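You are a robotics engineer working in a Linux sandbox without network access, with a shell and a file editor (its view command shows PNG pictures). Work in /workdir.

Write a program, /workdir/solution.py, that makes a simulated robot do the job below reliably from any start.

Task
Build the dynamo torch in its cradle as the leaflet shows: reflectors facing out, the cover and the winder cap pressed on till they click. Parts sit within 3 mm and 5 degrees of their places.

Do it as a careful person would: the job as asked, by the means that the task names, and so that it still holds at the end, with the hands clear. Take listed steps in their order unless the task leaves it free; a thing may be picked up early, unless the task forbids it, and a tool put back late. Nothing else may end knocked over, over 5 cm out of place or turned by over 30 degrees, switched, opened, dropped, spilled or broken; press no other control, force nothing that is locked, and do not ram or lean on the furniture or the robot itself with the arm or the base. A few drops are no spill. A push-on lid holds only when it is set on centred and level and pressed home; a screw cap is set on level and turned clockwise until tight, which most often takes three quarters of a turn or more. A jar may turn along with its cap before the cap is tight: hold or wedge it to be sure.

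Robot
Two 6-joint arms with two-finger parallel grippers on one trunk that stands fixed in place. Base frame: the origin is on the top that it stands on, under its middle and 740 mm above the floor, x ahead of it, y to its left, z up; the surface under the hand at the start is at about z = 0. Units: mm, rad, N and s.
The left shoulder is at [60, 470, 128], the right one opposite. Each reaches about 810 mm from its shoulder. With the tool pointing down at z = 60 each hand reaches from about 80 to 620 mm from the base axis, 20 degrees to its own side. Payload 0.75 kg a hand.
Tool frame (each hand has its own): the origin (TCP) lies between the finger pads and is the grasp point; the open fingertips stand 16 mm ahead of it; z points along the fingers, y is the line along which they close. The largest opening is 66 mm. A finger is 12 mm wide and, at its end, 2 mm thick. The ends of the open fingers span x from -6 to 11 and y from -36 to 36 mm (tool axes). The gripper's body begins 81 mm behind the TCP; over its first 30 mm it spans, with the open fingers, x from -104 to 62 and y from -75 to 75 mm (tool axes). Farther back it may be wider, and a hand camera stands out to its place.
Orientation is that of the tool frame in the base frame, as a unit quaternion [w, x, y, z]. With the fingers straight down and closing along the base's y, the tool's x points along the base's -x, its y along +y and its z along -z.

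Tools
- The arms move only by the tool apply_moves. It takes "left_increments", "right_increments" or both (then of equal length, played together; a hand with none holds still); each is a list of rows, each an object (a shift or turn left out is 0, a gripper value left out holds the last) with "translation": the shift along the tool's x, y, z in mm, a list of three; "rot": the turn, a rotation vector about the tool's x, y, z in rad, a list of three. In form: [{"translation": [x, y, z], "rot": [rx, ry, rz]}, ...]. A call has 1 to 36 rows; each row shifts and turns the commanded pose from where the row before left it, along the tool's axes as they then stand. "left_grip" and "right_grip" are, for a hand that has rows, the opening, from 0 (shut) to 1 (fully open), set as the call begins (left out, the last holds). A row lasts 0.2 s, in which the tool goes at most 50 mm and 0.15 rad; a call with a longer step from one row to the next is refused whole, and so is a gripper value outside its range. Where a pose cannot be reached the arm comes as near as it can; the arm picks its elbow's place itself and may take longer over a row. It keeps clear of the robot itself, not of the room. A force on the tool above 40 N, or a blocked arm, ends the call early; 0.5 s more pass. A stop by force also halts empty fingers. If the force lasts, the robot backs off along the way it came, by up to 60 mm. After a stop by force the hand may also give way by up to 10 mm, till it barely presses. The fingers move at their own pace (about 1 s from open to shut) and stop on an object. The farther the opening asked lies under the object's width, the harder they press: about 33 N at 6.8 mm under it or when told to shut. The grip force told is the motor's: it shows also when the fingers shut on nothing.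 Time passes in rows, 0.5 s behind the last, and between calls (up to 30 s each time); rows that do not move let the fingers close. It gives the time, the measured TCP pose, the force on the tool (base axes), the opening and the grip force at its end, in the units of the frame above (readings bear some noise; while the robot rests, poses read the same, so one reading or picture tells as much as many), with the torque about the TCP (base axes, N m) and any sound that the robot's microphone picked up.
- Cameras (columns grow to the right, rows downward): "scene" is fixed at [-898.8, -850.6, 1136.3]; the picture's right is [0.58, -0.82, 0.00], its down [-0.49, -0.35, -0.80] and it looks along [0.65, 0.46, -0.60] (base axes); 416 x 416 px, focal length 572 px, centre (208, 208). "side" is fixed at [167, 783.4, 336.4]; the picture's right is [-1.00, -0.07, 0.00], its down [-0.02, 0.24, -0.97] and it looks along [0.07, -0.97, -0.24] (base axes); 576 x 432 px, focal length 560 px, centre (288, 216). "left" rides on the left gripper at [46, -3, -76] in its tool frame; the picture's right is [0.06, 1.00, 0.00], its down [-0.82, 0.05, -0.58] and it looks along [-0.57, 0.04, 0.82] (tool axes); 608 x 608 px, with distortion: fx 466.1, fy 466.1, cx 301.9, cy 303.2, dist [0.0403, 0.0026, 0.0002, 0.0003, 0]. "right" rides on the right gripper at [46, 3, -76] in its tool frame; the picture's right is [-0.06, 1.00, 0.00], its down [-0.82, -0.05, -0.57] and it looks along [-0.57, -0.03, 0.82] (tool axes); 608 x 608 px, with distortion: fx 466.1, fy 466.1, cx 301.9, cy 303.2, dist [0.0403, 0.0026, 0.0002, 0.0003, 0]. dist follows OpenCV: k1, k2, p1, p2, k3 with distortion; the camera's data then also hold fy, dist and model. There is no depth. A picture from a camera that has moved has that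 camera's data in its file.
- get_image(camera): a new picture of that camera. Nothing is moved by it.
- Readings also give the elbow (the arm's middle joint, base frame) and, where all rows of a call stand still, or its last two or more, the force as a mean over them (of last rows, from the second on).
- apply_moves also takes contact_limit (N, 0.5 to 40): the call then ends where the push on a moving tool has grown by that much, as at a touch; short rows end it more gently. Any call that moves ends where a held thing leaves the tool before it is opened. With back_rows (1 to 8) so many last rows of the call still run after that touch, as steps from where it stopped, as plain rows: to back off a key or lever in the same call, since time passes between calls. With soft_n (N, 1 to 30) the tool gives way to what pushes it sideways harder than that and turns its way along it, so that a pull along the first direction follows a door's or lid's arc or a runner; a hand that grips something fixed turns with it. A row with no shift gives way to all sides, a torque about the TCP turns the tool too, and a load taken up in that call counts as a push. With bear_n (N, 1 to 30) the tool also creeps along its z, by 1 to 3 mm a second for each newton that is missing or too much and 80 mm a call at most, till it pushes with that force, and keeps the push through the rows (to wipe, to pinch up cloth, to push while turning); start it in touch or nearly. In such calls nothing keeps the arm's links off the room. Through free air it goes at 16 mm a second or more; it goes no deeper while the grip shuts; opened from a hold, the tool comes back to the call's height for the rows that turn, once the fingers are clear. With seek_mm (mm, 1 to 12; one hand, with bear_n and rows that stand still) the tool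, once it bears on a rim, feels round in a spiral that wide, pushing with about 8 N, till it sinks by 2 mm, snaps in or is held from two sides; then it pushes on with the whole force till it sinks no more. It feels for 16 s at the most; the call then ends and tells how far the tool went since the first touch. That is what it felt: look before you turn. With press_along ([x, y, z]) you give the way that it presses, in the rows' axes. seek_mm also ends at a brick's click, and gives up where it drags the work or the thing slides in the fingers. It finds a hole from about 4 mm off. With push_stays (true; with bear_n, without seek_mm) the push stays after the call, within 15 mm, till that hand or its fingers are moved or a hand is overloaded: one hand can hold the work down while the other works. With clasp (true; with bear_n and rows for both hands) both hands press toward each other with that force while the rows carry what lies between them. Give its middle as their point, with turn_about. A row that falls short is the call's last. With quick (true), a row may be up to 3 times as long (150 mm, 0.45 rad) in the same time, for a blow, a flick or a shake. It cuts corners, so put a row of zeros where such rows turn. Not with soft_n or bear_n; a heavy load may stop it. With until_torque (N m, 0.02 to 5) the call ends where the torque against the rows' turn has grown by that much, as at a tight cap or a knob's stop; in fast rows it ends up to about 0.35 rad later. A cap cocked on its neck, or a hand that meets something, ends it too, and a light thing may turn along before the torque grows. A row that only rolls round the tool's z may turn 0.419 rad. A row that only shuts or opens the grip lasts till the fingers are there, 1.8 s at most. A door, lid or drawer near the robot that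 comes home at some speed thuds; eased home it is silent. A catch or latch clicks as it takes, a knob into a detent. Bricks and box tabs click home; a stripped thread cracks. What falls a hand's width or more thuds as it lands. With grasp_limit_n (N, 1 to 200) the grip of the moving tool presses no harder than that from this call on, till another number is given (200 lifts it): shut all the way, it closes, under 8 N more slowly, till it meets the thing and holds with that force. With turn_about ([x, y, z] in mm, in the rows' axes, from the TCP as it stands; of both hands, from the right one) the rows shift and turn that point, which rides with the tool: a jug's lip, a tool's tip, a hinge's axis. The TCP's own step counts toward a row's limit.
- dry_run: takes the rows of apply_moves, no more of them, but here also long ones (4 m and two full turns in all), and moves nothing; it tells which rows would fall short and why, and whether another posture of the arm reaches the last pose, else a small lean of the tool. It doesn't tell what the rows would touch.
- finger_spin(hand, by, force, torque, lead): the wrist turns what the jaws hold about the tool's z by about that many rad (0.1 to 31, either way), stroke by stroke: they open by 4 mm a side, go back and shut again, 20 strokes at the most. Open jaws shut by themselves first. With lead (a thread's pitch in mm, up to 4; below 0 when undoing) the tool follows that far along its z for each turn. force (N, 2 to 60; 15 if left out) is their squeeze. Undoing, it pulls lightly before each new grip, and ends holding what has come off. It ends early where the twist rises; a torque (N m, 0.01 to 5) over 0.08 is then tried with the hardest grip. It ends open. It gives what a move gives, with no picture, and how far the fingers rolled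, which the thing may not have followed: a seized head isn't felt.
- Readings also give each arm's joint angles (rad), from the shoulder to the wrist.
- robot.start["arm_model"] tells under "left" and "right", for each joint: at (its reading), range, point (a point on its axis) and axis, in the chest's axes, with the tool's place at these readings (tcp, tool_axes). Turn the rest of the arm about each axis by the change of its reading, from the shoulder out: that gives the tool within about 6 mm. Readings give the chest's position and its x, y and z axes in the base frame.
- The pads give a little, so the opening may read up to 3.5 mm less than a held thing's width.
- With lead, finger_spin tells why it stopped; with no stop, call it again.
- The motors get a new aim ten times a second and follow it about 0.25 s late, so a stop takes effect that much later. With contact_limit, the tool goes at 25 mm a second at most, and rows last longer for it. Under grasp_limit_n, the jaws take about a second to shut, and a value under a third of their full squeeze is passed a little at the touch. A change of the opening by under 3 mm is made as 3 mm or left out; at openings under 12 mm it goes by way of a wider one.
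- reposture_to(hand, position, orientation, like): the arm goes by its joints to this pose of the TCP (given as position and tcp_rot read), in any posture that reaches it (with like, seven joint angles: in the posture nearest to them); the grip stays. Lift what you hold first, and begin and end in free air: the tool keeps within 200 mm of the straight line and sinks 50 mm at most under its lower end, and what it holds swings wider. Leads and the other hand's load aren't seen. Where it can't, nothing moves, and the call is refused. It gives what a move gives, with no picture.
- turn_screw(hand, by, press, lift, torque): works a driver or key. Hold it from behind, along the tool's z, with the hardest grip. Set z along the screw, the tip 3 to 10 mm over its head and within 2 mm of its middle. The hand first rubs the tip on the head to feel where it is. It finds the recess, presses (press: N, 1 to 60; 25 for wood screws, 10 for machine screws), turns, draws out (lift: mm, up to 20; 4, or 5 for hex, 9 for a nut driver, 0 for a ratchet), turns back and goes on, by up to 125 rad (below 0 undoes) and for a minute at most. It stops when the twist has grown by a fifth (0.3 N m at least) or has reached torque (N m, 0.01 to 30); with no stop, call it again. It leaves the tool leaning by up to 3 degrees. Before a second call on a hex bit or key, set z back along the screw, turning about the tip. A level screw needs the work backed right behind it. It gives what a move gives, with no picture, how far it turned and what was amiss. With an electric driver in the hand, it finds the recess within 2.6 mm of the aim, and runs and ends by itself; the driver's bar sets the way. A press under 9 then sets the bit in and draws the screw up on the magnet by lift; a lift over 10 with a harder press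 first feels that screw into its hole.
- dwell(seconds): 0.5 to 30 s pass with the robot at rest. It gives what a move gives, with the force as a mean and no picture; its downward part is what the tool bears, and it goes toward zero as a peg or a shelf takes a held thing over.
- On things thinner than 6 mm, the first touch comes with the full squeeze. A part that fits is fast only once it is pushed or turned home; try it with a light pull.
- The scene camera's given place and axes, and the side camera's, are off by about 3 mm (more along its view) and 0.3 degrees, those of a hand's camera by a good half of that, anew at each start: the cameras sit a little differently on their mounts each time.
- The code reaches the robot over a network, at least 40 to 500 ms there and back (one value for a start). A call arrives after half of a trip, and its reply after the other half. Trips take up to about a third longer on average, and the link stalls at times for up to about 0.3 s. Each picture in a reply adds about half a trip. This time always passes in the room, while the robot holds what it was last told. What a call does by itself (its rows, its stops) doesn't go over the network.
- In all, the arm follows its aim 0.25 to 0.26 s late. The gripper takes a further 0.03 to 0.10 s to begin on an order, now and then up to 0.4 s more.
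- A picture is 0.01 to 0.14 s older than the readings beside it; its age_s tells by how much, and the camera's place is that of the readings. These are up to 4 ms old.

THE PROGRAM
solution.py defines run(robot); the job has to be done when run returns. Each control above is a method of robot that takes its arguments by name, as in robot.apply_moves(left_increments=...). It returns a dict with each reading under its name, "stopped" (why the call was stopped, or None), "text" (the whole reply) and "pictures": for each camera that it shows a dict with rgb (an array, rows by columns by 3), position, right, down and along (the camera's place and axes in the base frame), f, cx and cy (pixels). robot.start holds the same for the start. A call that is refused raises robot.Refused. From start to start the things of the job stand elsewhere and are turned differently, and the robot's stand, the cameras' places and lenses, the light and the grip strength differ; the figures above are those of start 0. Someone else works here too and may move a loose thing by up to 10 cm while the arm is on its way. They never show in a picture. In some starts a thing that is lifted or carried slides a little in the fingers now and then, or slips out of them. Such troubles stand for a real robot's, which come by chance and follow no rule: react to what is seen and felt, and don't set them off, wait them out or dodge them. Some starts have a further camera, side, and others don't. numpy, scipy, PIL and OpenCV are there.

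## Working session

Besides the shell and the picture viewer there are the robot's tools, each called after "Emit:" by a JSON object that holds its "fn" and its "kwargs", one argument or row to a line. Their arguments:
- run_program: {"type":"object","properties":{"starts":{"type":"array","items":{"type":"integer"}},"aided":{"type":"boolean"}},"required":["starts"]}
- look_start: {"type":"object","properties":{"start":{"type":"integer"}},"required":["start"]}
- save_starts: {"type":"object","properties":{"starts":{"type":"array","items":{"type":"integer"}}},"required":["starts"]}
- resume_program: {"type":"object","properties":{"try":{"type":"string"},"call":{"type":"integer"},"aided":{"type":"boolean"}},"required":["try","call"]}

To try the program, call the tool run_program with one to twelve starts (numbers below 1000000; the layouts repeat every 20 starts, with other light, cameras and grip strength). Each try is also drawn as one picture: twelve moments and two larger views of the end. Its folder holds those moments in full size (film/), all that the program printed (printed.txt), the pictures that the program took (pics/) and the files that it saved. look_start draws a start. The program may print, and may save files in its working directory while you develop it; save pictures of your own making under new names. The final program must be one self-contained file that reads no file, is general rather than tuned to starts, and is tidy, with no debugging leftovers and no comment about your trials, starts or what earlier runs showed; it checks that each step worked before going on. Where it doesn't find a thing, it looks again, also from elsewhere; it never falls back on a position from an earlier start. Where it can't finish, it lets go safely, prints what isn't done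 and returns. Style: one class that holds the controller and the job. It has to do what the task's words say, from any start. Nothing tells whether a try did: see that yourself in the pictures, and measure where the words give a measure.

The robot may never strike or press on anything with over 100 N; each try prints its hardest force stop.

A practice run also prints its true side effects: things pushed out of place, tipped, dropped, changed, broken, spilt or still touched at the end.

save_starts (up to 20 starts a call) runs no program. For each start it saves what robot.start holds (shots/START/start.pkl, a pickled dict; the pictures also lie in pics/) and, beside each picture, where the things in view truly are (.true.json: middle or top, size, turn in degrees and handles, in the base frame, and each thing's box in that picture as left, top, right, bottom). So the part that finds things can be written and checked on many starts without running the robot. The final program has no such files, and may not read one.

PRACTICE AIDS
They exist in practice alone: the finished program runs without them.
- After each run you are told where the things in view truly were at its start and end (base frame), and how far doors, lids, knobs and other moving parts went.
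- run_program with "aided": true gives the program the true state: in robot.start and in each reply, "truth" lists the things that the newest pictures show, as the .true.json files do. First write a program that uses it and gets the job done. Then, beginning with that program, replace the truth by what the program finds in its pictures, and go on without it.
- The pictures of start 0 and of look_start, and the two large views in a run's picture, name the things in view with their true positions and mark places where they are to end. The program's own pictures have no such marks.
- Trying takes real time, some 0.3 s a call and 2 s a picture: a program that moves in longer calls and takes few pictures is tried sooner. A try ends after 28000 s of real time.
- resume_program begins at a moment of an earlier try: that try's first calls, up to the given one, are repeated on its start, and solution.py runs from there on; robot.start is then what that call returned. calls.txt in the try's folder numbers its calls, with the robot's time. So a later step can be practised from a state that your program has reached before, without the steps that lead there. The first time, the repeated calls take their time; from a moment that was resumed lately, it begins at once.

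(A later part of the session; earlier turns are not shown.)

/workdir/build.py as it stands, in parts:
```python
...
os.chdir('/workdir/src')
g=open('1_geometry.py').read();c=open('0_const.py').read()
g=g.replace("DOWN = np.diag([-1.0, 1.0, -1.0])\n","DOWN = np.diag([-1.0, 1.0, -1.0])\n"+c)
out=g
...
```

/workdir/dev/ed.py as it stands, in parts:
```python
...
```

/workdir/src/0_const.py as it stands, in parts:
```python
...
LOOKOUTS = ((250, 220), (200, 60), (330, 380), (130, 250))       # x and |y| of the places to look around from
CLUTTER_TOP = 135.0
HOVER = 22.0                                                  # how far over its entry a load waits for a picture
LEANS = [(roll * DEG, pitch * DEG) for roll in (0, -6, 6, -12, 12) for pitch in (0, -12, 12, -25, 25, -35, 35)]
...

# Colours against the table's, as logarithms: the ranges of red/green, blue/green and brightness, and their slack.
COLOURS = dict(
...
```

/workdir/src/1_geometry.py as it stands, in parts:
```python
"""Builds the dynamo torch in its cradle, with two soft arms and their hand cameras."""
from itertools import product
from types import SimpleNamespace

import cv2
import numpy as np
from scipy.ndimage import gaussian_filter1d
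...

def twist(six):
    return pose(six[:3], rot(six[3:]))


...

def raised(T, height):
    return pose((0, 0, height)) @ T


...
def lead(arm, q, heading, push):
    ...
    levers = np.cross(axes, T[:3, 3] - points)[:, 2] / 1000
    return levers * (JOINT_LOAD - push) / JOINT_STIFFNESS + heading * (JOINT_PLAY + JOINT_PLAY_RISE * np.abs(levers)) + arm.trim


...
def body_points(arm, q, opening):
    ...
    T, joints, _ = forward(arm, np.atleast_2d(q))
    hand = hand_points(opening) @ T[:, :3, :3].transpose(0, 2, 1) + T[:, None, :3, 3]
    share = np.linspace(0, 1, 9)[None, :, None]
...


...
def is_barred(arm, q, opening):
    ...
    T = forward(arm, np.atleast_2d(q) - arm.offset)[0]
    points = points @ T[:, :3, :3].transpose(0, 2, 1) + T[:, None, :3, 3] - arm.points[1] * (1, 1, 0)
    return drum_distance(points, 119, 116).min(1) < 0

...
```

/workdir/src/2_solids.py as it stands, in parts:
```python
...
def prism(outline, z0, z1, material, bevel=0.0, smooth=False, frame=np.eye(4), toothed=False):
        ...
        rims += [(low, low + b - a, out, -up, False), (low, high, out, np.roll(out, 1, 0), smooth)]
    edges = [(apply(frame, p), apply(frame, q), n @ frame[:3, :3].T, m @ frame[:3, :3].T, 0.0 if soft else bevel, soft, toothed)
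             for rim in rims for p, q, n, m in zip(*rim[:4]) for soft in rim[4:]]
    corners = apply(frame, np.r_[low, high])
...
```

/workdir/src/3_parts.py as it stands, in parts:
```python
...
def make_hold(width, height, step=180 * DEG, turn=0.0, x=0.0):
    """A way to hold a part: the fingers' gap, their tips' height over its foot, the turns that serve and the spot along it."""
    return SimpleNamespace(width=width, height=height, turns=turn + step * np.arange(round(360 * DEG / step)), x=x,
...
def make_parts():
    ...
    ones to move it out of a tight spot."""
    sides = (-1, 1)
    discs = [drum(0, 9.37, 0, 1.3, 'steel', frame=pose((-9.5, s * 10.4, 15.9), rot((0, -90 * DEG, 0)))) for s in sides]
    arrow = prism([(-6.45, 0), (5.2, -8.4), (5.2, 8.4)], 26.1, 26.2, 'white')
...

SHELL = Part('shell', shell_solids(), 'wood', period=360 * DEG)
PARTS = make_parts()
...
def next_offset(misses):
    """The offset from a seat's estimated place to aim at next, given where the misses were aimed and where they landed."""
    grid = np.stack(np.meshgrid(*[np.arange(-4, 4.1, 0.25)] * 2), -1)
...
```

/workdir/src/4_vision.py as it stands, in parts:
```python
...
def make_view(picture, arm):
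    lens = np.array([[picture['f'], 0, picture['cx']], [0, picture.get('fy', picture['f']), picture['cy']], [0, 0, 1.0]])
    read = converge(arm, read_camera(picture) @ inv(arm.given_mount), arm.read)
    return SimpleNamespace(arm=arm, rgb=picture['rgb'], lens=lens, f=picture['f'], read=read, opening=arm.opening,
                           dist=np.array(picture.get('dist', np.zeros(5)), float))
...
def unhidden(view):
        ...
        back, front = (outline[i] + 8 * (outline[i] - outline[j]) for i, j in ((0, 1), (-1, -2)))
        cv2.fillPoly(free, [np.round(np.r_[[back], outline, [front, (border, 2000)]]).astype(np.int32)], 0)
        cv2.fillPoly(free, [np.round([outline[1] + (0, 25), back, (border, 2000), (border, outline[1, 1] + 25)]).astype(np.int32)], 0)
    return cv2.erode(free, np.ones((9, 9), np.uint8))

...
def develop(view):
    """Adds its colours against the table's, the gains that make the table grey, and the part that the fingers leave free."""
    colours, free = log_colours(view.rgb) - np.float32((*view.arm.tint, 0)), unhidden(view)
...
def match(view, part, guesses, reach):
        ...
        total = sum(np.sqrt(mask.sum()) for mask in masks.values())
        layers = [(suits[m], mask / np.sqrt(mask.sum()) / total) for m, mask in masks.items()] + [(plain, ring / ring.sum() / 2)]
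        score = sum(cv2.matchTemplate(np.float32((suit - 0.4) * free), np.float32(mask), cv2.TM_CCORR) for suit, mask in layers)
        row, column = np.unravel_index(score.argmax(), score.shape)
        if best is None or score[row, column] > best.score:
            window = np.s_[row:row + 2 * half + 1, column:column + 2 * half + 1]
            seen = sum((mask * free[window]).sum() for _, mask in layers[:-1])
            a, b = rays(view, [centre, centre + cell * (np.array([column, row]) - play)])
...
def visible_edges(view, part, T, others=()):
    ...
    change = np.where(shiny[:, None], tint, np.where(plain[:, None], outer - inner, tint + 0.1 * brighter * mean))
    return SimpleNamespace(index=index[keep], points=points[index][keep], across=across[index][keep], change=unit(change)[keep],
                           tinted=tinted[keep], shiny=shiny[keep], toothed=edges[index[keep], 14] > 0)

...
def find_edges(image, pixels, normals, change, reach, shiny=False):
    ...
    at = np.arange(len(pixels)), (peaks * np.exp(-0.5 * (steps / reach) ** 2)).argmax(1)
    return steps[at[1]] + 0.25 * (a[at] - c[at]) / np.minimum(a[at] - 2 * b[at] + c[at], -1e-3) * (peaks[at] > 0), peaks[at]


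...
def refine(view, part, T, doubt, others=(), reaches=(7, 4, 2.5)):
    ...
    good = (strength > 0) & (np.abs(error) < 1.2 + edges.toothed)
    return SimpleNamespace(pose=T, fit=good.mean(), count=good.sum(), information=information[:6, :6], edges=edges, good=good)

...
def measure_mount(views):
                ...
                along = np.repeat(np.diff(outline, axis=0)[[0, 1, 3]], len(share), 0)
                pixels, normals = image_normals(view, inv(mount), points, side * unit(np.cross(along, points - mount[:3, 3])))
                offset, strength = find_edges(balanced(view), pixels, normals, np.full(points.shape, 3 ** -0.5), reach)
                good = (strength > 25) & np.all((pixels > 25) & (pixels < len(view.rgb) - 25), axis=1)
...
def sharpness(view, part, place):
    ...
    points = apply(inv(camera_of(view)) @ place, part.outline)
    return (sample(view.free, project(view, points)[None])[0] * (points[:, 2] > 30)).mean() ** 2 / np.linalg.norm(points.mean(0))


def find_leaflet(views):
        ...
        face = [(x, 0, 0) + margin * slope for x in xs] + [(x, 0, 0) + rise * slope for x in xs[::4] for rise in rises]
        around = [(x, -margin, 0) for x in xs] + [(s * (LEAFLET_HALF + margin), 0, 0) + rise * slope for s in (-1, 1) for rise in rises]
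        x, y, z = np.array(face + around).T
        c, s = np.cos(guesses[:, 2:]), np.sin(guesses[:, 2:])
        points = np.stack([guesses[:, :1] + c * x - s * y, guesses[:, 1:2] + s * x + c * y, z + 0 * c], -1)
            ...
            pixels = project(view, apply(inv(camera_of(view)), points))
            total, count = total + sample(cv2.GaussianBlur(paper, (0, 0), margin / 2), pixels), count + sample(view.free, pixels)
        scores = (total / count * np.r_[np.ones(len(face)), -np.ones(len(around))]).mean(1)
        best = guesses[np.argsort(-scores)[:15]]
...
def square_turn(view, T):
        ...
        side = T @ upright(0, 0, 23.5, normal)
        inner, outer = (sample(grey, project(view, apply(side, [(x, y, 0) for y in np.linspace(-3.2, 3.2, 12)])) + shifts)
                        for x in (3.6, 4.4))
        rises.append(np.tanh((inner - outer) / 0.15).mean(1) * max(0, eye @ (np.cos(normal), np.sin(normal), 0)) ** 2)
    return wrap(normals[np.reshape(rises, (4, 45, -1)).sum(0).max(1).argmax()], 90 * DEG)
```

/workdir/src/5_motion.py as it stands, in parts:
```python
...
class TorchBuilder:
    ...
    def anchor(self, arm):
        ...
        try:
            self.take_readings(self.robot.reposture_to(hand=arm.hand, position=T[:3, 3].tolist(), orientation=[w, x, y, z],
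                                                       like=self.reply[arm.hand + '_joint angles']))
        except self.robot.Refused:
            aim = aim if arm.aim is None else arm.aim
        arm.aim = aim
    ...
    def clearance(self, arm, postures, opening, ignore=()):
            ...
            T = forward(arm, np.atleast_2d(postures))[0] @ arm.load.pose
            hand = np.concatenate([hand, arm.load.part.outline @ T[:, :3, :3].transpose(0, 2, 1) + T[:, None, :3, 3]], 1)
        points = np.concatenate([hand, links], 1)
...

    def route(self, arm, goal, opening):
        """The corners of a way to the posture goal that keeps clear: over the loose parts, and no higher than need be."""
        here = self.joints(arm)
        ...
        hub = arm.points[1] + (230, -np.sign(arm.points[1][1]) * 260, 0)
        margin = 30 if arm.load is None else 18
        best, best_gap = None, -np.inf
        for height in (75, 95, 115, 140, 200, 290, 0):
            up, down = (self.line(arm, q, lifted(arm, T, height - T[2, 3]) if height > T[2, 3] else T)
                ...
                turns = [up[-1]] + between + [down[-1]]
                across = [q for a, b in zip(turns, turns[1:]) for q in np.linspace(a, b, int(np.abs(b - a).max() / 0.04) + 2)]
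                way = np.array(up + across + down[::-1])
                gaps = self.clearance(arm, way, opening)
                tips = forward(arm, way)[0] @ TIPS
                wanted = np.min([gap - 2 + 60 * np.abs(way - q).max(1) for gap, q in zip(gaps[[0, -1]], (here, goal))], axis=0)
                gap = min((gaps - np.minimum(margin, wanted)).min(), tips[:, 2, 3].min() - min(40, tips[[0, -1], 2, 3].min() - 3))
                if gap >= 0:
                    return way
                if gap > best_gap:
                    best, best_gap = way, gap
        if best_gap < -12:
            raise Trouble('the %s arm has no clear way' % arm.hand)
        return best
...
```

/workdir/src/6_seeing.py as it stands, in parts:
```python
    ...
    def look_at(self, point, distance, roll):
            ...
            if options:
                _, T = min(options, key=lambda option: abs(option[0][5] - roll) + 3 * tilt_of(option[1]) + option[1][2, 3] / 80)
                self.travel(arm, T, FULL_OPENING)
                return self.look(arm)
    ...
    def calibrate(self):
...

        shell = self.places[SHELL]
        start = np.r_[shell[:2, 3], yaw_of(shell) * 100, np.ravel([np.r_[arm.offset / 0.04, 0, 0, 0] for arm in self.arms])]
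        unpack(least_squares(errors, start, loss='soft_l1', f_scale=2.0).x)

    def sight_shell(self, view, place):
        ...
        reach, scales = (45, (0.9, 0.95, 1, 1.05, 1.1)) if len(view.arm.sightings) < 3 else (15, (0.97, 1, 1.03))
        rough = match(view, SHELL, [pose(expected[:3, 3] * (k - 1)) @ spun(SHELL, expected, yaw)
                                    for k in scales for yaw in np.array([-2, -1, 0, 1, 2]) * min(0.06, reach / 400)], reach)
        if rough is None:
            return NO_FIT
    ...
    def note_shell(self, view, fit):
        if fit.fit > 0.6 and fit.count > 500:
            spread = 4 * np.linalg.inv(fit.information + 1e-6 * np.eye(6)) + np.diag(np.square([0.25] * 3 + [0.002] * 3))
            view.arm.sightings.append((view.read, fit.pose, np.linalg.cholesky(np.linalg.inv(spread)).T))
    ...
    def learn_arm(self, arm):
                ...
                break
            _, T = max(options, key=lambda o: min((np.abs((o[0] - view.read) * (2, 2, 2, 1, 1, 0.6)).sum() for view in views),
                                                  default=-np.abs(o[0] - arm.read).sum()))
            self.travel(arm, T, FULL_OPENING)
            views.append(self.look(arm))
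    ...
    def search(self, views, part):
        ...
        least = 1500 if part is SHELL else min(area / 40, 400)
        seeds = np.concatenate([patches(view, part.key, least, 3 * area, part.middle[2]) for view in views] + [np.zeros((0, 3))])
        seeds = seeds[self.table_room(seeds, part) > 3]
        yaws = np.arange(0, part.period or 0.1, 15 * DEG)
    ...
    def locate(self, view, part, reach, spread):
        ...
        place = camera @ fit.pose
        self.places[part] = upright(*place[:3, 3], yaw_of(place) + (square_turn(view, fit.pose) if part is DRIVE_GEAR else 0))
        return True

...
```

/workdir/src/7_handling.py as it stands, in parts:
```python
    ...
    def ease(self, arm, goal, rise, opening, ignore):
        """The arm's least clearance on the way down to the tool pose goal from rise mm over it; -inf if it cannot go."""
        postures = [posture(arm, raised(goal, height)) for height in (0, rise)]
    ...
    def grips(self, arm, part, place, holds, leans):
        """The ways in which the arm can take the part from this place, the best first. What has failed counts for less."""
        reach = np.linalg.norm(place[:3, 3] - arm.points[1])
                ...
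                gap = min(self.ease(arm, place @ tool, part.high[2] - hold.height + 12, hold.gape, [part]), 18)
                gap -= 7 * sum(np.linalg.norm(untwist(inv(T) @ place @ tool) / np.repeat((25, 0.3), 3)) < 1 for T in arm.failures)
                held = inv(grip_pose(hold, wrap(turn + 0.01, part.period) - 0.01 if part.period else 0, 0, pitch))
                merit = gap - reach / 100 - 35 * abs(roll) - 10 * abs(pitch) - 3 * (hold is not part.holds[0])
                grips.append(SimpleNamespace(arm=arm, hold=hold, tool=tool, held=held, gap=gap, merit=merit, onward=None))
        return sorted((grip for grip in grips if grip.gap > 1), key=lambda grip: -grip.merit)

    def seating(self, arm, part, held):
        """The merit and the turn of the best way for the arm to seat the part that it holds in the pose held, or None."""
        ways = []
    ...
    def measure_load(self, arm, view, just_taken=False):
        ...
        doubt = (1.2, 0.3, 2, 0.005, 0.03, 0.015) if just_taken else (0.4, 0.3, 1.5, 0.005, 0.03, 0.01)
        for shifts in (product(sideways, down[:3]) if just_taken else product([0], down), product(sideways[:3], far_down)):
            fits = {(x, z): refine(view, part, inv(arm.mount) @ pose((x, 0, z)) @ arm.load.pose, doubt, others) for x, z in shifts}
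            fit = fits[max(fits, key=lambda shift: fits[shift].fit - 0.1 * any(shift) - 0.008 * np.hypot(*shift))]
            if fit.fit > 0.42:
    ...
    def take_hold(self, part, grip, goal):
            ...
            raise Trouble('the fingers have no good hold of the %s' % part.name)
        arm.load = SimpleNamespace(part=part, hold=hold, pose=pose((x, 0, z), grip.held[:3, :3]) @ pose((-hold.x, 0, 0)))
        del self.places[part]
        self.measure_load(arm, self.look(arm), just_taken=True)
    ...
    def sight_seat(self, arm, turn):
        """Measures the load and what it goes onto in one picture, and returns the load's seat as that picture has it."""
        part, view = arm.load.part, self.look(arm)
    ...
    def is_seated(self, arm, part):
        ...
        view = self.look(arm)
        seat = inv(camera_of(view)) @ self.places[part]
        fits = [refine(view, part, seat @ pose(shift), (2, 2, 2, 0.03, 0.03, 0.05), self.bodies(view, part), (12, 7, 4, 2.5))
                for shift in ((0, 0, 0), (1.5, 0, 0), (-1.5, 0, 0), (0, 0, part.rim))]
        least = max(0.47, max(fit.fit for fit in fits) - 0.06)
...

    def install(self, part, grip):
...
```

```bash
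cd /workdir/dev && python3 - <<'E'
from ed import sub
# ---- constants
s=open('/workdir/src/0_const.py').read()
head=s[:s.index('# Colours against')]
new='''
# The robot.
WRIST_REACH = 596.0                                        # shoulder to wrist, with the elbow still bent
JOINT_STIFFNESS = np.array([43.0, 265, 227, 10, 37, 10])   # N m / rad
JOINT_LOAD = np.array([0, 10.0, 8.3, 0, 0, 0])             # N at the tool that bend each joint as the arm's weight does
JOINT_PLAY = np.array([5, 4, 7.5, 2, 2, 4.5]) * 1e-3       # how far friction makes a joint trail its aim, in rad
JOINT_PLAY_RISE = np.array([0, 14, 0, 0, 0, 0]) * 1e-3     # and how much more for each metre of lever
FULL_OPENING = 66.0
TIPS = np.array([[1, 0, 0, 2.0], [0, 1, 0, 0], [0, 0, 1, 16.0], [0, 0, 0, 1]])                    # between the fingertips
FINGER = ((-10.4, 0.1, -40), (-1.2, 0.1, 16), (7.2, 0.1, 16), (8.7, 2.2, 16), (15.5, 19.2, -20))  # x, thickness, z

# The table and the way of working on it.
WORK_AREA = np.array([(-110.0, -560.0), (640.0, 560.0)])
LEAFLET_HALF, LEAFLET_TOP, LEAFLET_SLOPE = 210.0, 265.0, 63 * DEG
CLUTTER_TOP = 135.0                                        # how high the things may be that are not of the job
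LOOKOUTS = ((250, 220), (200, 60), (330, 380), (130, 250))  # x and |y| of the places to look around from
HOVER = 22.0                                               # how far over its entry a load waits for a picture
LEANS = [(roll * DEG, pitch * DEG) for roll in (0, -6, 6, -12, 12) for pitch in (0, -12, 12, -25, 25, -35, 35)]

'''
new=new.replace("[0, 0, 0, 1]])                    # between the fingertips","[0, 0, 0, 1]])   # the point between the fingertips")
new=new.replace("CLUTTER_TOP = 135.0 ","CLUTTER_TOP = 135.0  ").replace("HOVER = 22.0 ","HOVER = 22.0  ")
sub('0_const.py',head,new)
# ---- geometry
sub('1_geometry.py','''"""Builds the dynamo torch in its cradle, with two soft arms and their hand cameras."""''','''"""Builds the dynamo torch in its cradle, with two soft arms and their hand cameras.

The hands first look round the table and calibrate their arms on the torch's shell. Then, in the leaflet's order,
each part is measured by fitting its model to a picture, taken, measured again in the fingers and lowered into its
seat. The cover and the cap are pressed till they click; every other part is checked in a picture.
"""''')
sub('1_geometry.py','''    return levers * (JOINT_LOAD - push) / JOINT_STIFFNESS + heading * (JOINT_PLAY + JOINT_PLAY_RISE * np.abs(levers)) + arm.trim
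''','''    sag = levers * (JOINT_LOAD - push) / JOINT_STIFFNESS
    return sag + heading * (JOINT_PLAY + JOINT_PLAY_RISE * np.abs(levers)) + arm.trim
''')
sub('1_geometry.py','''def twist(six):''','''def apply_each(poses, points):
    return points @ poses[:, :3, :3].transpose(0, 2, 1) + poses[:, None, :3, 3]


def twist(six):''')
sub('1_geometry.py',"hand = hand_points(opening) @ T[:, :3, :3].transpose(0, 2, 1) + T[:, None, :3, 3]","hand = apply_each(T, hand_points(opening))")
sub('1_geometry.py',"""    points = points @ T[:, :3, :3].transpose(0, 2, 1) + T[:, None, :3, 3] - arm.points[1] * (1, 1, 0)
    return drum_distance(points, 119, 116).min(1) < 0""","""    return drum_distance(apply_each(T, points) - arm.points[1] * (1, 1, 0), 119, 116).min(1) < 0""")
sub('1_geometry.py','''def raised(T, height):''','''def apart(a, b, mm, rad):
    """How far the pose b is from a along and about each axis, in units of so many mm and rad."""
    return np.abs(untwist(inv(a) @ b)) / np.repeat((mm, rad), 3)


def raised(T, height):''')
# ---- solids
sub('2_solids.py','''    edges = [(apply(frame, p), apply(frame, q), n @ frame[:3, :3].T, m @ frame[:3, :3].T, 0.0 if soft else bevel, soft, toothed)
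''','''    edges = [(*apply(frame, (p, q)), *np.dot((n, m), frame[:3, :3].T), 0.0 if soft else bevel, soft, toothed)
''')
# ---- parts
sub('3_parts.py','''"""A way to hold a part: the fingers' gap, their tips' height over its foot, the turns that serve and the spot along it."""''','''"""A way to hold a part: the fingers' gap, their tips' height, the turns that serve and the spot along it."""''')
s=open('/workdir/src/3_parts.py').read()
a=s.index("    sides = (-1, 1)\n");b=s.index("SHELL = Part(")
sub('3_parts.py',s[a:b],'''    sides, full = (-1, 1), 360 * DEG
    reflector = [block(-9.5, 9.5, -22.05, 22.05, 0, 26.1, 'black', 1.0),
                 prism([(-6.45, 0), (5.2, -8.4), (5.2, 8.4)], 26.1, 26.2, 'white')]
    reflector += [drum(0, 9.37, 0, 1.3, 'steel', frame=pose((-9.5, s * 10.4, 15.9), rot((0, -90 * DEG, 0))))
                  for s in sides]
    cells = [block(-8.4, 8.4, -16.85, 16.85, 0, 22, 'green', 2.2)]
    cells += [block(-3.1, 3.1, s * 7.9, s * 13.05, 22, 22.1, 'steel') for s in sides]
    dynamo = [drum(0, 11, 0, 12, 'steel'), drum(0, 11.1, 3.5, 8.6, 'copper'), drum(0, 4, 12, 18, 'brass', toothed=True)]
    small_gear = [drum(0, 16.55, 0, 3.05, 'white', toothed=True), drum(0, 5.95, 3.05, 14, 'white', toothed=True),
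                  drum(0, 2.23, 14, 14.05, 'hole')]
    drive_gear = [drum(0, 21.55, 0, 3, 'yellow', toothed=True), drum(0, 7.05, 3, 12, 'yellow', 0.4),
                  block(-4, 4, -4, 4, 12, 23.6, 'yellow', 0.5), drum(0, 2.55, 23.6, 29.05, 'yellow', 0.4)]
    cover = [block(-70, 70, -27.9, 27.9, 0, 26.3, 'glass'), drum(43, 8.05, 26.3, 26.35, 'table')]
    winder = [block(s * 4.55, s * 9.5, -9.5, 9.5, 0, 10.05, 'black', 0.6) for s in sides]
    winder += [block(-4.55, 4.55, s * 4.55, s * 9.5, 0, 10.05, 'black', 0.6) for s in sides]
    winder += [block(-56, -9.5, -5.75, 5.75, 0, 5, 'black', 0.6), drum(-49.3, 7.4, 5, 26, 'red', 2.4)]
    cap = [drum(0, 7.85, 0, 11, 'red', 0.9)]
    return [
        Part('reflector block', reflector, 'black', seat=(-53.1, 16), entry=10, rim=6, period=full,
             holds=[make_hold(44, 10), make_hold(20, 10, turn=90 * DEG)]),
        Part('cell pack', cells, 'green', seat=(-30.8, 16), entry=6, rim=6, period=180 * DEG,
             holds=[make_hold(34, 11.5), make_hold(17, 11.5, turn=90 * DEG)]),
        Part('dynamo', dynamo, 'brass', seat=(-6, 16), entry=6, rim=6, period=0,
             holds=[make_hold(22, 5, 30 * DEG)]),
        Part('small gear', small_gear, 'white', seat=(15, 29), entry=10, rim=10, period=0,
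             holds=[make_hold(11, 5, 30 * DEG)]),
        Part('drive gear', drive_gear, 'yellow', seat=(43, 37), entry=9, rim=9, period=90 * DEG,
             holds=[make_hold(8, 14, 90 * DEG)]),
        Part('cover', cover, 'glass', seat=(0, 21.5), entry=22, rim=4.5, period=full,
             holds=[make_hold(56, 5)]),
        Part('winder', winder, 'red', seat=(43, 49), entry=12, rim=10, period=full,
             holds=[make_hold(19, 2.5), make_hold(15, 12, 30 * DEG, x=-49.3)]),
        Part('winder cap', cap, 'red', seat=(43, 61), entry=6.4, rim=6.4, period=0,
             holds=[make_hold(16, 2.5, 30 * DEG)])]


''')
sub('3_parts.py','''"""The offset from a seat's estimated place to aim at next, given where the misses were aimed and where they landed."""''','''"""The offset from a seat's estimated place to aim at next, given where each miss was aimed and landed."""''')
# ---- vision
V='4_vision.py'
sub(V,'''    lens = np.array([[picture['f'], 0, picture['cx']], [0, picture.get('fy', picture['f']), picture['cy']], [0, 0, 1.0]])
''','''    """A hand camera's picture with its lens and the joint readings at which it was taken."""
    f = picture['f']
    lens = np.array([[f, 0, picture['cx']], [0, picture.get('fy', f), picture['cy']], [0, 0, 1.0]])
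''')
sub(V,"lens=lens, f=picture['f'], read","lens=lens, f=f, read")
sub(V,'''        cv2.fillPoly(free, [np.round(np.r_[[back], outline, [front, (border, 2000)]]).astype(np.int32)], 0)
        cv2.fillPoly(free, [np.round([outline[1] + (0, 25), back, (border, 2000), (border, outline[1, 1] + 25)]).astype(np.int32)], 0)
''','''        corner, under_tip = (border, 2000), outline[1] + (0, 25)
        for polygon in ([back, *outline, front, corner], [under_tip, back, corner, (border, under_tip[1])]):
            cv2.fillPoly(free, [np.round(polygon).astype(np.int32)], 0)
''')
sub(V,'''"""Adds its colours against the table's, the gains that make the table grey, and the part that the fingers leave free."""''','''"""Adds its colours against the table's, the gains that make the table grey, and what the fingers leave free."""''')
sub(V,'''        layers = [(suits[m], mask / np.sqrt(mask.sum()) / total) for m, mask in masks.items()] + [(plain, ring / ring.sum() / 2)]
        score = sum(cv2.matchTemplate(np.float32((suit - 0.4) * free), np.float32(mask), cv2.TM_CCORR) for suit, mask in layers)
''','''        layers = [(suits[m], mask / np.sqrt(mask.sum()) / total) for m, mask in masks.items()]
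        score = sum(cv2.matchTemplate(np.float32((suit - 0.4) * free), np.float32(mask), cv2.TM_CCORR)
                    for suit, mask in layers + [(plain, ring / ring.sum() / 2)])
''')
sub(V,'layers[:-1]','layers',2)
sub(V,'''    return SimpleNamespace(index=index[keep], points=points[index][keep], across=across[index][keep], change=unit(change)[keep],
''','''    return SimpleNamespace(points=points[index][keep], across=across[index][keep], change=unit(change)[keep],
''')
sub(V,'''    return steps[at[1]] + 0.25 * (a[at] - c[at]) / np.minimum(a[at] - 2 * b[at] + c[at], -1e-3) * (peaks[at] > 0), peaks[at]
''','''    between = 0.25 * (a[at] - c[at]) / np.minimum(a[at] - 2 * b[at] + c[at], -1e-3)
    return steps[at[1]] + between * (peaks[at] > 0), peaks[at]
''')
sub(V,", edges=edges, good=good)",")")
sub(V,'''                pixels, normals = image_normals(view, inv(mount), points, side * unit(np.cross(along, points - mount[:3, 3])))
''','''                across = side * unit(np.cross(along, points - mount[:3, 3]))
                pixels, normals = image_normals(view, inv(mount), points, across)
''')
sub(V,'''    return (sample(view.free, project(view, points)[None])[0] * (points[:, 2] > 30)).mean() ** 2 / np.linalg.norm(points.mean(0))
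''','''    shown = sample(view.free, project(view, points)[None])[0] * (points[:, 2] > 30)
    return shown.mean() ** 2 / np.linalg.norm(points.mean(0))
''')
sub(V,'''        around = [(x, -margin, 0) for x in xs] + [(s * (LEAFLET_HALF + margin), 0, 0) + rise * slope for s in (-1, 1) for rise in rises]
''','''        around = [(x, -margin, 0) for x in xs]
        around += [(s * (LEAFLET_HALF + margin), 0, 0) + rise * slope for s in (-1, 1) for rise in rises]
''')
sub(V,'''            total, count = total + sample(cv2.GaussianBlur(paper, (0, 0), margin / 2), pixels), count + sample(view.free, pixels)
''','''            total = total + sample(cv2.GaussianBlur(paper, (0, 0), margin / 2), pixels)
            count = count + sample(view.free, pixels)
''')
sub(V,'''        inner, outer = (sample(grey, project(view, apply(side, [(x, y, 0) for y in np.linspace(-3.2, 3.2, 12)])) + shifts)
                        for x in (3.6, 4.4))
''','''        lines = [[(x, y, 0) for y in np.linspace(-3.2, 3.2, 12)] for x in (3.6, 4.4)]
        inner, outer = (sample(grey, project(view, apply(side, line)) + shifts) for line in lines)
''')
# ---- motion
M='5_motion.py'
sub(M,'''            self.take_readings(self.robot.reposture_to(hand=arm.hand, position=T[:3, 3].tolist(), orientation=[w, x, y, z],
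                                                       like=self.reply[arm.hand + '_joint angles']))
''','''            self.take_readings(self.robot.reposture_to(
                hand=arm.hand, position=T[:3, 3].tolist(), orientation=[w, x, y, z],
                like=self.reply[arm.hand + '_joint angles']))
''')
sub(M,"arm.load.part.outline @ T[:, :3, :3].transpose(0, 2, 1) + T[:, None, :3, 3]], 1)","apply_each(T, arm.load.part.outline)], 1)")
sub(M,'''"""The corners of a way to the posture goal that keeps clear: over the loose parts, and no higher than need be."""''','''"""The corners of a clear way to the posture goal: over the loose parts, and no higher than need be."""''')
sub(M,'''                across = [q for a, b in zip(turns, turns[1:]) for q in np.linspace(a, b, int(np.abs(b - a).max() / 0.04) + 2)]
                way = np.array(up + across + down[::-1])
                gaps = self.clearance(arm, way, opening)
                tips = forward(arm, way)[0] @ TIPS
                wanted = np.min([gap - 2 + 60 * np.abs(way - q).max(1) for gap, q in zip(gaps[[0, -1]], (here, goal))], axis=0)
                gap = min((gaps - np.minimum(margin, wanted)).min(), tips[:, 2, 3].min() - min(40, tips[[0, -1], 2, 3].min() - 3))
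                if gap >= 0:
                    return way
                if gap > best_gap:
                    best, best_gap = way, gap
        if best_gap < -12:
''','''                across = [q for a, b in zip(turns, turns[1:])
                          for q in np.linspace(a, b, int(np.abs(b - a).max() / 0.04) + 2)]
                way = np.array(up + across + down[::-1])
                spare = self.spare_room(arm, way, opening)
                if spare >= 0:
                    return way
                if spare > best_spare:
                    best, best_spare = way, spare
        if best_spare < -12:
''')
sub(M,'''        margin = 30 if arm.load is None else 18
        best, best_gap = None, -np.inf
''','''        best, best_spare = None, -np.inf
''')
sub(M,'''    def route(self, arm, goal, opening):''','''    def spare_room(self, arm, way, opening):
        """How much more than a safe margin the arm keeps on this way; near its ends it needs no more than they have."""
        gaps, heights = self.clearance(arm, way, opening), (forward(arm, way)[0] @ TIPS)[:, 2, 3]
        near_ends = np.min([gaps[end] - 2 + 60 * np.abs(way - way[end]).max(1) for end in (0, -1)], axis=0)
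        margins = np.minimum(30 if arm.load is None else 18, near_ends)
        return min((gaps - margins).min(), heights.min() - min(40, heights[0] - 3, heights[-1] - 3))

    def route(self, arm, goal, opening):''')
# ---- seeing
S='6_seeing.py'
sub(S,'''                _, T = min(options, key=lambda option: abs(option[0][5] - roll) + 3 * tilt_of(option[1]) + option[1][2, 3] / 80)
''','''                _, T = options[np.argmin([abs(q[5] - roll) + 3 * tilt_of(T) + T[2, 3] / 80 for q, T in options])]
''')
sub(S,'''        shell = self.places[SHELL]
        start = np.r_[shell[:2, 3], yaw_of(shell) * 100, np.ravel([np.r_[arm.offset / 0.04, 0, 0, 0] for arm in self.arms])]
''','''        shell, arms = self.places[SHELL], [np.r_[arm.offset / 0.04, 0, 0, 0] for arm in self.arms]
        start = np.r_[shell[:2, 3], yaw_of(shell) * 100, np.ravel(arms)]
''')
sub(S,'''        rough = match(view, SHELL, [pose(expected[:3, 3] * (k - 1)) @ spun(SHELL, expected, yaw)
                                    for k in scales for yaw in np.array([-2, -1, 0, 1, 2]) * min(0.06, reach / 400)], reach)
''','''        yaws = np.arange(-2, 3) * min(0.06, reach / 400)
        guesses = [pose(expected[:3, 3] * (k - 1)) @ spun(SHELL, expected, yaw) for k, yaw in product(scales, yaws)]
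        rough = match(view, SHELL, guesses, reach)
''')
sub(S,"np.diag(np.square([0.25] * 3 + [0.002] * 3))","np.diag(np.repeat((0.25, 0.002), 3) ** 2)")
sub(S,'''            _, T = max(options, key=lambda o: min((np.abs((o[0] - view.read) * (2, 2, 2, 1, 1, 0.6)).sum() for view in views),
                                                  default=-np.abs(o[0] - arm.read).sum()))
''','''            novelty = [min((np.abs(q - view.read) @ (2, 2, 2, 1, 1, 0.6) for view in views),
                           default=-np.abs(q - arm.read).sum()) for q, _ in options]
            _, T = options[np.argmax(novelty)]
''')
sub(S,'''        seeds = np.concatenate([patches(view, part.key, least, 3 * area, part.middle[2]) for view in views] + [np.zeros((0, 3))])
''','''        seeds = [seed for view in views for seed in patches(view, part.key, least, 3 * area, part.middle[2])]
        seeds = np.reshape(seeds, (-1, 3))
''')
sub(S,'''        self.places[part] = upright(*place[:3, 3], yaw_of(place) + (square_turn(view, fit.pose) if part is DRIVE_GEAR else 0))
''','''        turn = square_turn(view, fit.pose) if part is DRIVE_GEAR else 0
        self.places[part] = upright(*place[:3, 3], yaw_of(place) + turn)
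''')
# ---- handling
H='7_handling.py'
sub(H,'''"""The arm's least clearance on the way down to the tool pose goal from rise mm over it; -inf if it cannot go."""''','''"""The arm's least clearance in the tool pose goal and rise mm over it; -inf if it cannot get there."""''')
sub(H,'''"""The ways in which the arm can take the part from this place, the best first. What has failed counts for less."""''','''"""The ways for the arm to take the part from this place, the best first. What has failed counts for less."""''')
sub(H,"np.linalg.norm(untwist(inv(T) @ place @ tool) / np.repeat((25, 0.3), 3)) < 1","np.linalg.norm(apart(T, place @ tool, 25, 0.3)) < 1")
sub(H,'''                grips.append(SimpleNamespace(arm=arm, hold=hold, tool=tool, held=held, gap=gap, merit=merit, onward=None))
''','''                grips.append(SimpleNamespace(
                    arm=arm, hold=hold, tool=tool, held=held, gap=gap, merit=merit, onward=None))
''')
sub(H,'''"""The merit and the turn of the best way for the arm to seat the part that it holds in the pose held, or None."""''','''"""The merit and the turn of the arm's best way to seat the part that it holds in the pose held, or None."""''')
sub(H,'''        for shifts in (product(sideways, down[:3]) if just_taken else product([0], down), product(sideways[:3], far_down)):
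            fits = {(x, z): refine(view, part, inv(arm.mount) @ pose((x, 0, z)) @ arm.load.pose, doubt, others) for x, z in shifts}
''','''        likely = product(sideways, down[:3]) if just_taken else product([0], down)
        for shifts in (likely, product(sideways[:3], far_down)):
            fits = {(x, z): refine(view, part, inv(arm.mount) @ pose((x, 0, z)) @ arm.load.pose, doubt, others)
                    for x, z in shifts}
''')
sub(H,'''        arm.load = SimpleNamespace(part=part, hold=hold, pose=pose((x, 0, z), grip.held[:3, :3]) @ pose((-hold.x, 0, 0)))
''','''        held = pose((x, 0, z), grip.held[:3, :3]) @ pose((-hold.x, 0, 0))
        arm.load = SimpleNamespace(part=part, hold=hold, pose=held)
''')
sub(H,'''"""Measures the load and what it goes onto in one picture, and returns the load's seat as that picture has it."""''','''"""Measures the load and what it goes onto in one picture, and returns its seat as that picture has it."""''')
sub(H,'''        seat = inv(camera_of(view)) @ self.places[part]
        fits = [refine(view, part, seat @ pose(shift), (2, 2, 2, 0.03, 0.03, 0.05), self.bodies(view, part), (12, 7, 4, 2.5))
''','''        seat, others = inv(camera_of(view)) @ self.places[part], self.bodies(view, part)
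        fits = [refine(view, part, seat @ pose(shift), (2, 2, 2, 0.03, 0.03, 0.05), others, (12, 7, 4, 2.5))
''')
sub(H,"np.all(np.abs(untwist(inv(seat) @ fit.pose)) < np.repeat((3.3, 5 * DEG), 3))","apart(seat, fit.pose, 3.3, 5 * DEG).max() < 1")
sub(H,'''"""Inserts the held part, and takes it up anew if it slips from the fingers over its seat or does not sit right."""''','''"""Inserts the held part, and takes it up anew if it slips out over its seat or does not sit right."""''')
E
cd .. && python3 build.py && grep -n '.\{121,\}' solution.py | cut -c1-175; python3 -c "import solution"; sed -n 1,70p solution.py
```

```text
"""Builds the dynamo torch in its cradle, with two soft arms and their hand cameras.

The hands first look round the table and calibrate their arms on the torch's shell. Then, in the leaflet's order,
each part is measured by fitting its model to a picture, taken, measured again in the fingers and lowered into its
seat. The cover and the cap are pressed till they click; every other part is checked in a picture.
"""
from itertools import product
from types import SimpleNamespace

import cv2
import numpy as np
from scipy.ndimage import gaussian_filter1d
from scipy.optimize import least_squares
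from scipy.spatial import cKDTree
from scipy.spatial.transform import Rotation

DEG = np.pi / 180
DOWN = np.diag([-1.0, 1.0, -1.0])

# The robot.
WRIST_REACH = 596.0                                        # shoulder to wrist, with the elbow still bent
JOINT_STIFFNESS = np.array([43.0, 265, 227, 10, 37, 10])   # N m / rad
JOINT_LOAD = np.array([0, 10.0, 8.3, 0, 0, 0])             # N at the tool that bend each joint as the arm's weight does
JOINT_PLAY = np.array([5, 4, 7.5, 2, 2, 4.5]) * 1e-3       # how far friction makes a joint trail its aim, in rad
JOINT_PLAY_RISE = np.array([0, 14, 0, 0, 0, 0]) * 1e-3     # and how much more for each metre of lever
FULL_OPENING = 66.0
TIPS = np.array([[1, 0, 0, 2.0], [0, 1, 0, 0], [0, 0, 1, 16.0], [0, 0, 0, 1]])   # the point between the fingertips
FINGER = ((-10.4, 0.1, -40), (-1.2, 0.1, 16), (7.2, 0.1, 16), (8.7, 2.2, 16), (15.5, 19.2, -20))  # x, thickness, z

# The table and the way of working on it.
WORK_AREA = np.array([(-110.0, -560.0), (640.0, 560.0)])
LEAFLET_HALF, LEAFLET_TOP, LEAFLET_SLOPE = 210.0, 265.0, 63 * DEG
CLUTTER_TOP = 135.0                                         # how high the things may be that are not of the job
LOOKOUTS = ((250, 220), (200, 60), (330, 380), (130, 250))  # x and |y| of the places to look around from
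HOVER = 22.0                                                # how far over its entry a load waits for a picture
LEANS = [(roll * DEG, pitch * DEG) for roll in (0, -6, 6, -12, 12) for pitch in (0, -12, 12, -25, 25, -35, 35)]

# Colours against the table's, as logarithms: the ranges of red/green, blue/green and brightness, and their slack.
COLOURS = dict(
    table=((-0.02, 0.02), (-0.025, 0.025), (-0.5, 0.3), (0.015, 0.02, 0.25)),
    wood=((0.17, 0.38), (-0.45, -0.15), (-0.6, 0.5), (0.04, 0.05, 0.25)),
    red=((0.55, 1.25), (-0.3, 0.05), (-1.6, 0.0), (0.1, 0.08, 0.25)),
    groove=((0.55, 1.25), (-0.3, 0.05), (-1.9, -0.3), (0.1, 0.08, 0.25)),
    steel=((0.06, 0.2), (-0.08, 0.1), (-0.6, 0.7), (0.02, 0.04, 0.25)),
    black=((0.02, 0.14), (0.0, 0.14), (-1.7, -0.55), (0.04, 0.04, 0.12)),
    white=((0.04, 0.1), (0.0, 0.09), (0.15, 0.6), (0.02, 0.03, 0.15)),
    green=((-1.0, -0.35), (-0.5, -0.1), (-0.9, 0.5), (0.1, 0.06, 0.25)),
    yellow=((0.15, 0.35), (-1.2, -0.55), (-0.4, 0.5), (0.04, 0.1, 0.25)),
    copper=((0.35, 0.8), (-0.6, -0.2), (-1.1, -0.1), (0.08, 0.08, 0.25)),
    brass=((0.22, 0.55), (-1.2, -0.45), (-0.9, 0.5), (0.05, 0.12, 0.25)),
    glass=((-0.085, -0.03), (0.055, 0.13), (-0.35, 0.35), (0.015, 0.015, 0.25)),
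    hole=((0.03, 0.2), (-0.1, 0.08), (-1.5, -0.2), (0.04, 0.04, 0.25)))
GREY = 120.0
NO_FIT = SimpleNamespace(fit=0.0, count=0)
MATERIAL = {name: i for i, name in enumerate(COLOURS)}
COLOUR_RANGE = np.array([np.transpose(colour[:3]) for colour in COLOURS.values()])
COLOUR_SLACK = np.array([colour[3] for colour in COLOURS.values()])
RGB = GREY * np.exp(COLOUR_RANGE.mean(1) @ np.array([[1, 0, 0], [0, 0, 1], [1, 1, 1]]))
SHINY = np.isin(list(COLOURS), ('steel', 'brass', 'copper'))


# ---------------------------------------------------------------- poses (4 x 4, mm and rad)

def rot(vector):
    return cv2.Rodrigues(np.asarray(vector, float).reshape(3, 1))[0]


def rotvec(R):
    return Rotation.from_matrix(R).as_rotvec()
```

```bash
cd /workdir && cat > src/fault.py <<'E'
import random
spy0 = spy
def spy(b, rec):
    spy0(b, rec)
    rng = random.Random(str(rec.start['left_position'] ) + str(rec.start['left_ft_force']))
    when = {p: rng.choice(['lift', 'way', 'way', 'hover']) for p in PARTS if rng.random() < 0.4}
    print('faults', {p.name: w for p, w in when.items()})
    send = b.send; state = {}
    def drop(arm, rows, opening, k):
        p = arm.load.part; del when[p]
        send(arm, rows[:k], opening)
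        print('DROP', p.name, 'from', (b.tool(arm) @ arm.load.pose)[:3, 3], 'in shell axes', b.load_in(arm, b.places[SHELL]))
        rest = rows[k:k + 1] or [{}]
        b.take_readings(rec.apply_moves(**{arm.hand + '_increments': rest, arm.hand + '_grip': min(1, (arm.opening + 9) / 66)}))
        send(arm, [{}], 0)
    def send2(arm, rows, opening=None):
        if arm.load is not None and arm.load.part in when:
            names = [f.name for f in traceback.extract_stack()]; w = when[arm.load.part]
            if w == 'lift' and 'take_hold' in names: return drop(arm, rows, opening, len(rows))
            if w == 'way' and 'drive' in names: return drop(arm, rows, opening, rng.randrange(1, len(rows) + 1))
            if w == 'hover' and 'drive' in names and 'insert' in names: return drop(arm, rows, opening, len(rows))
        send(arm, rows, opening)
    b.send = send2
E
python3 build.py rec spy fault
```

```text
(no output)
```

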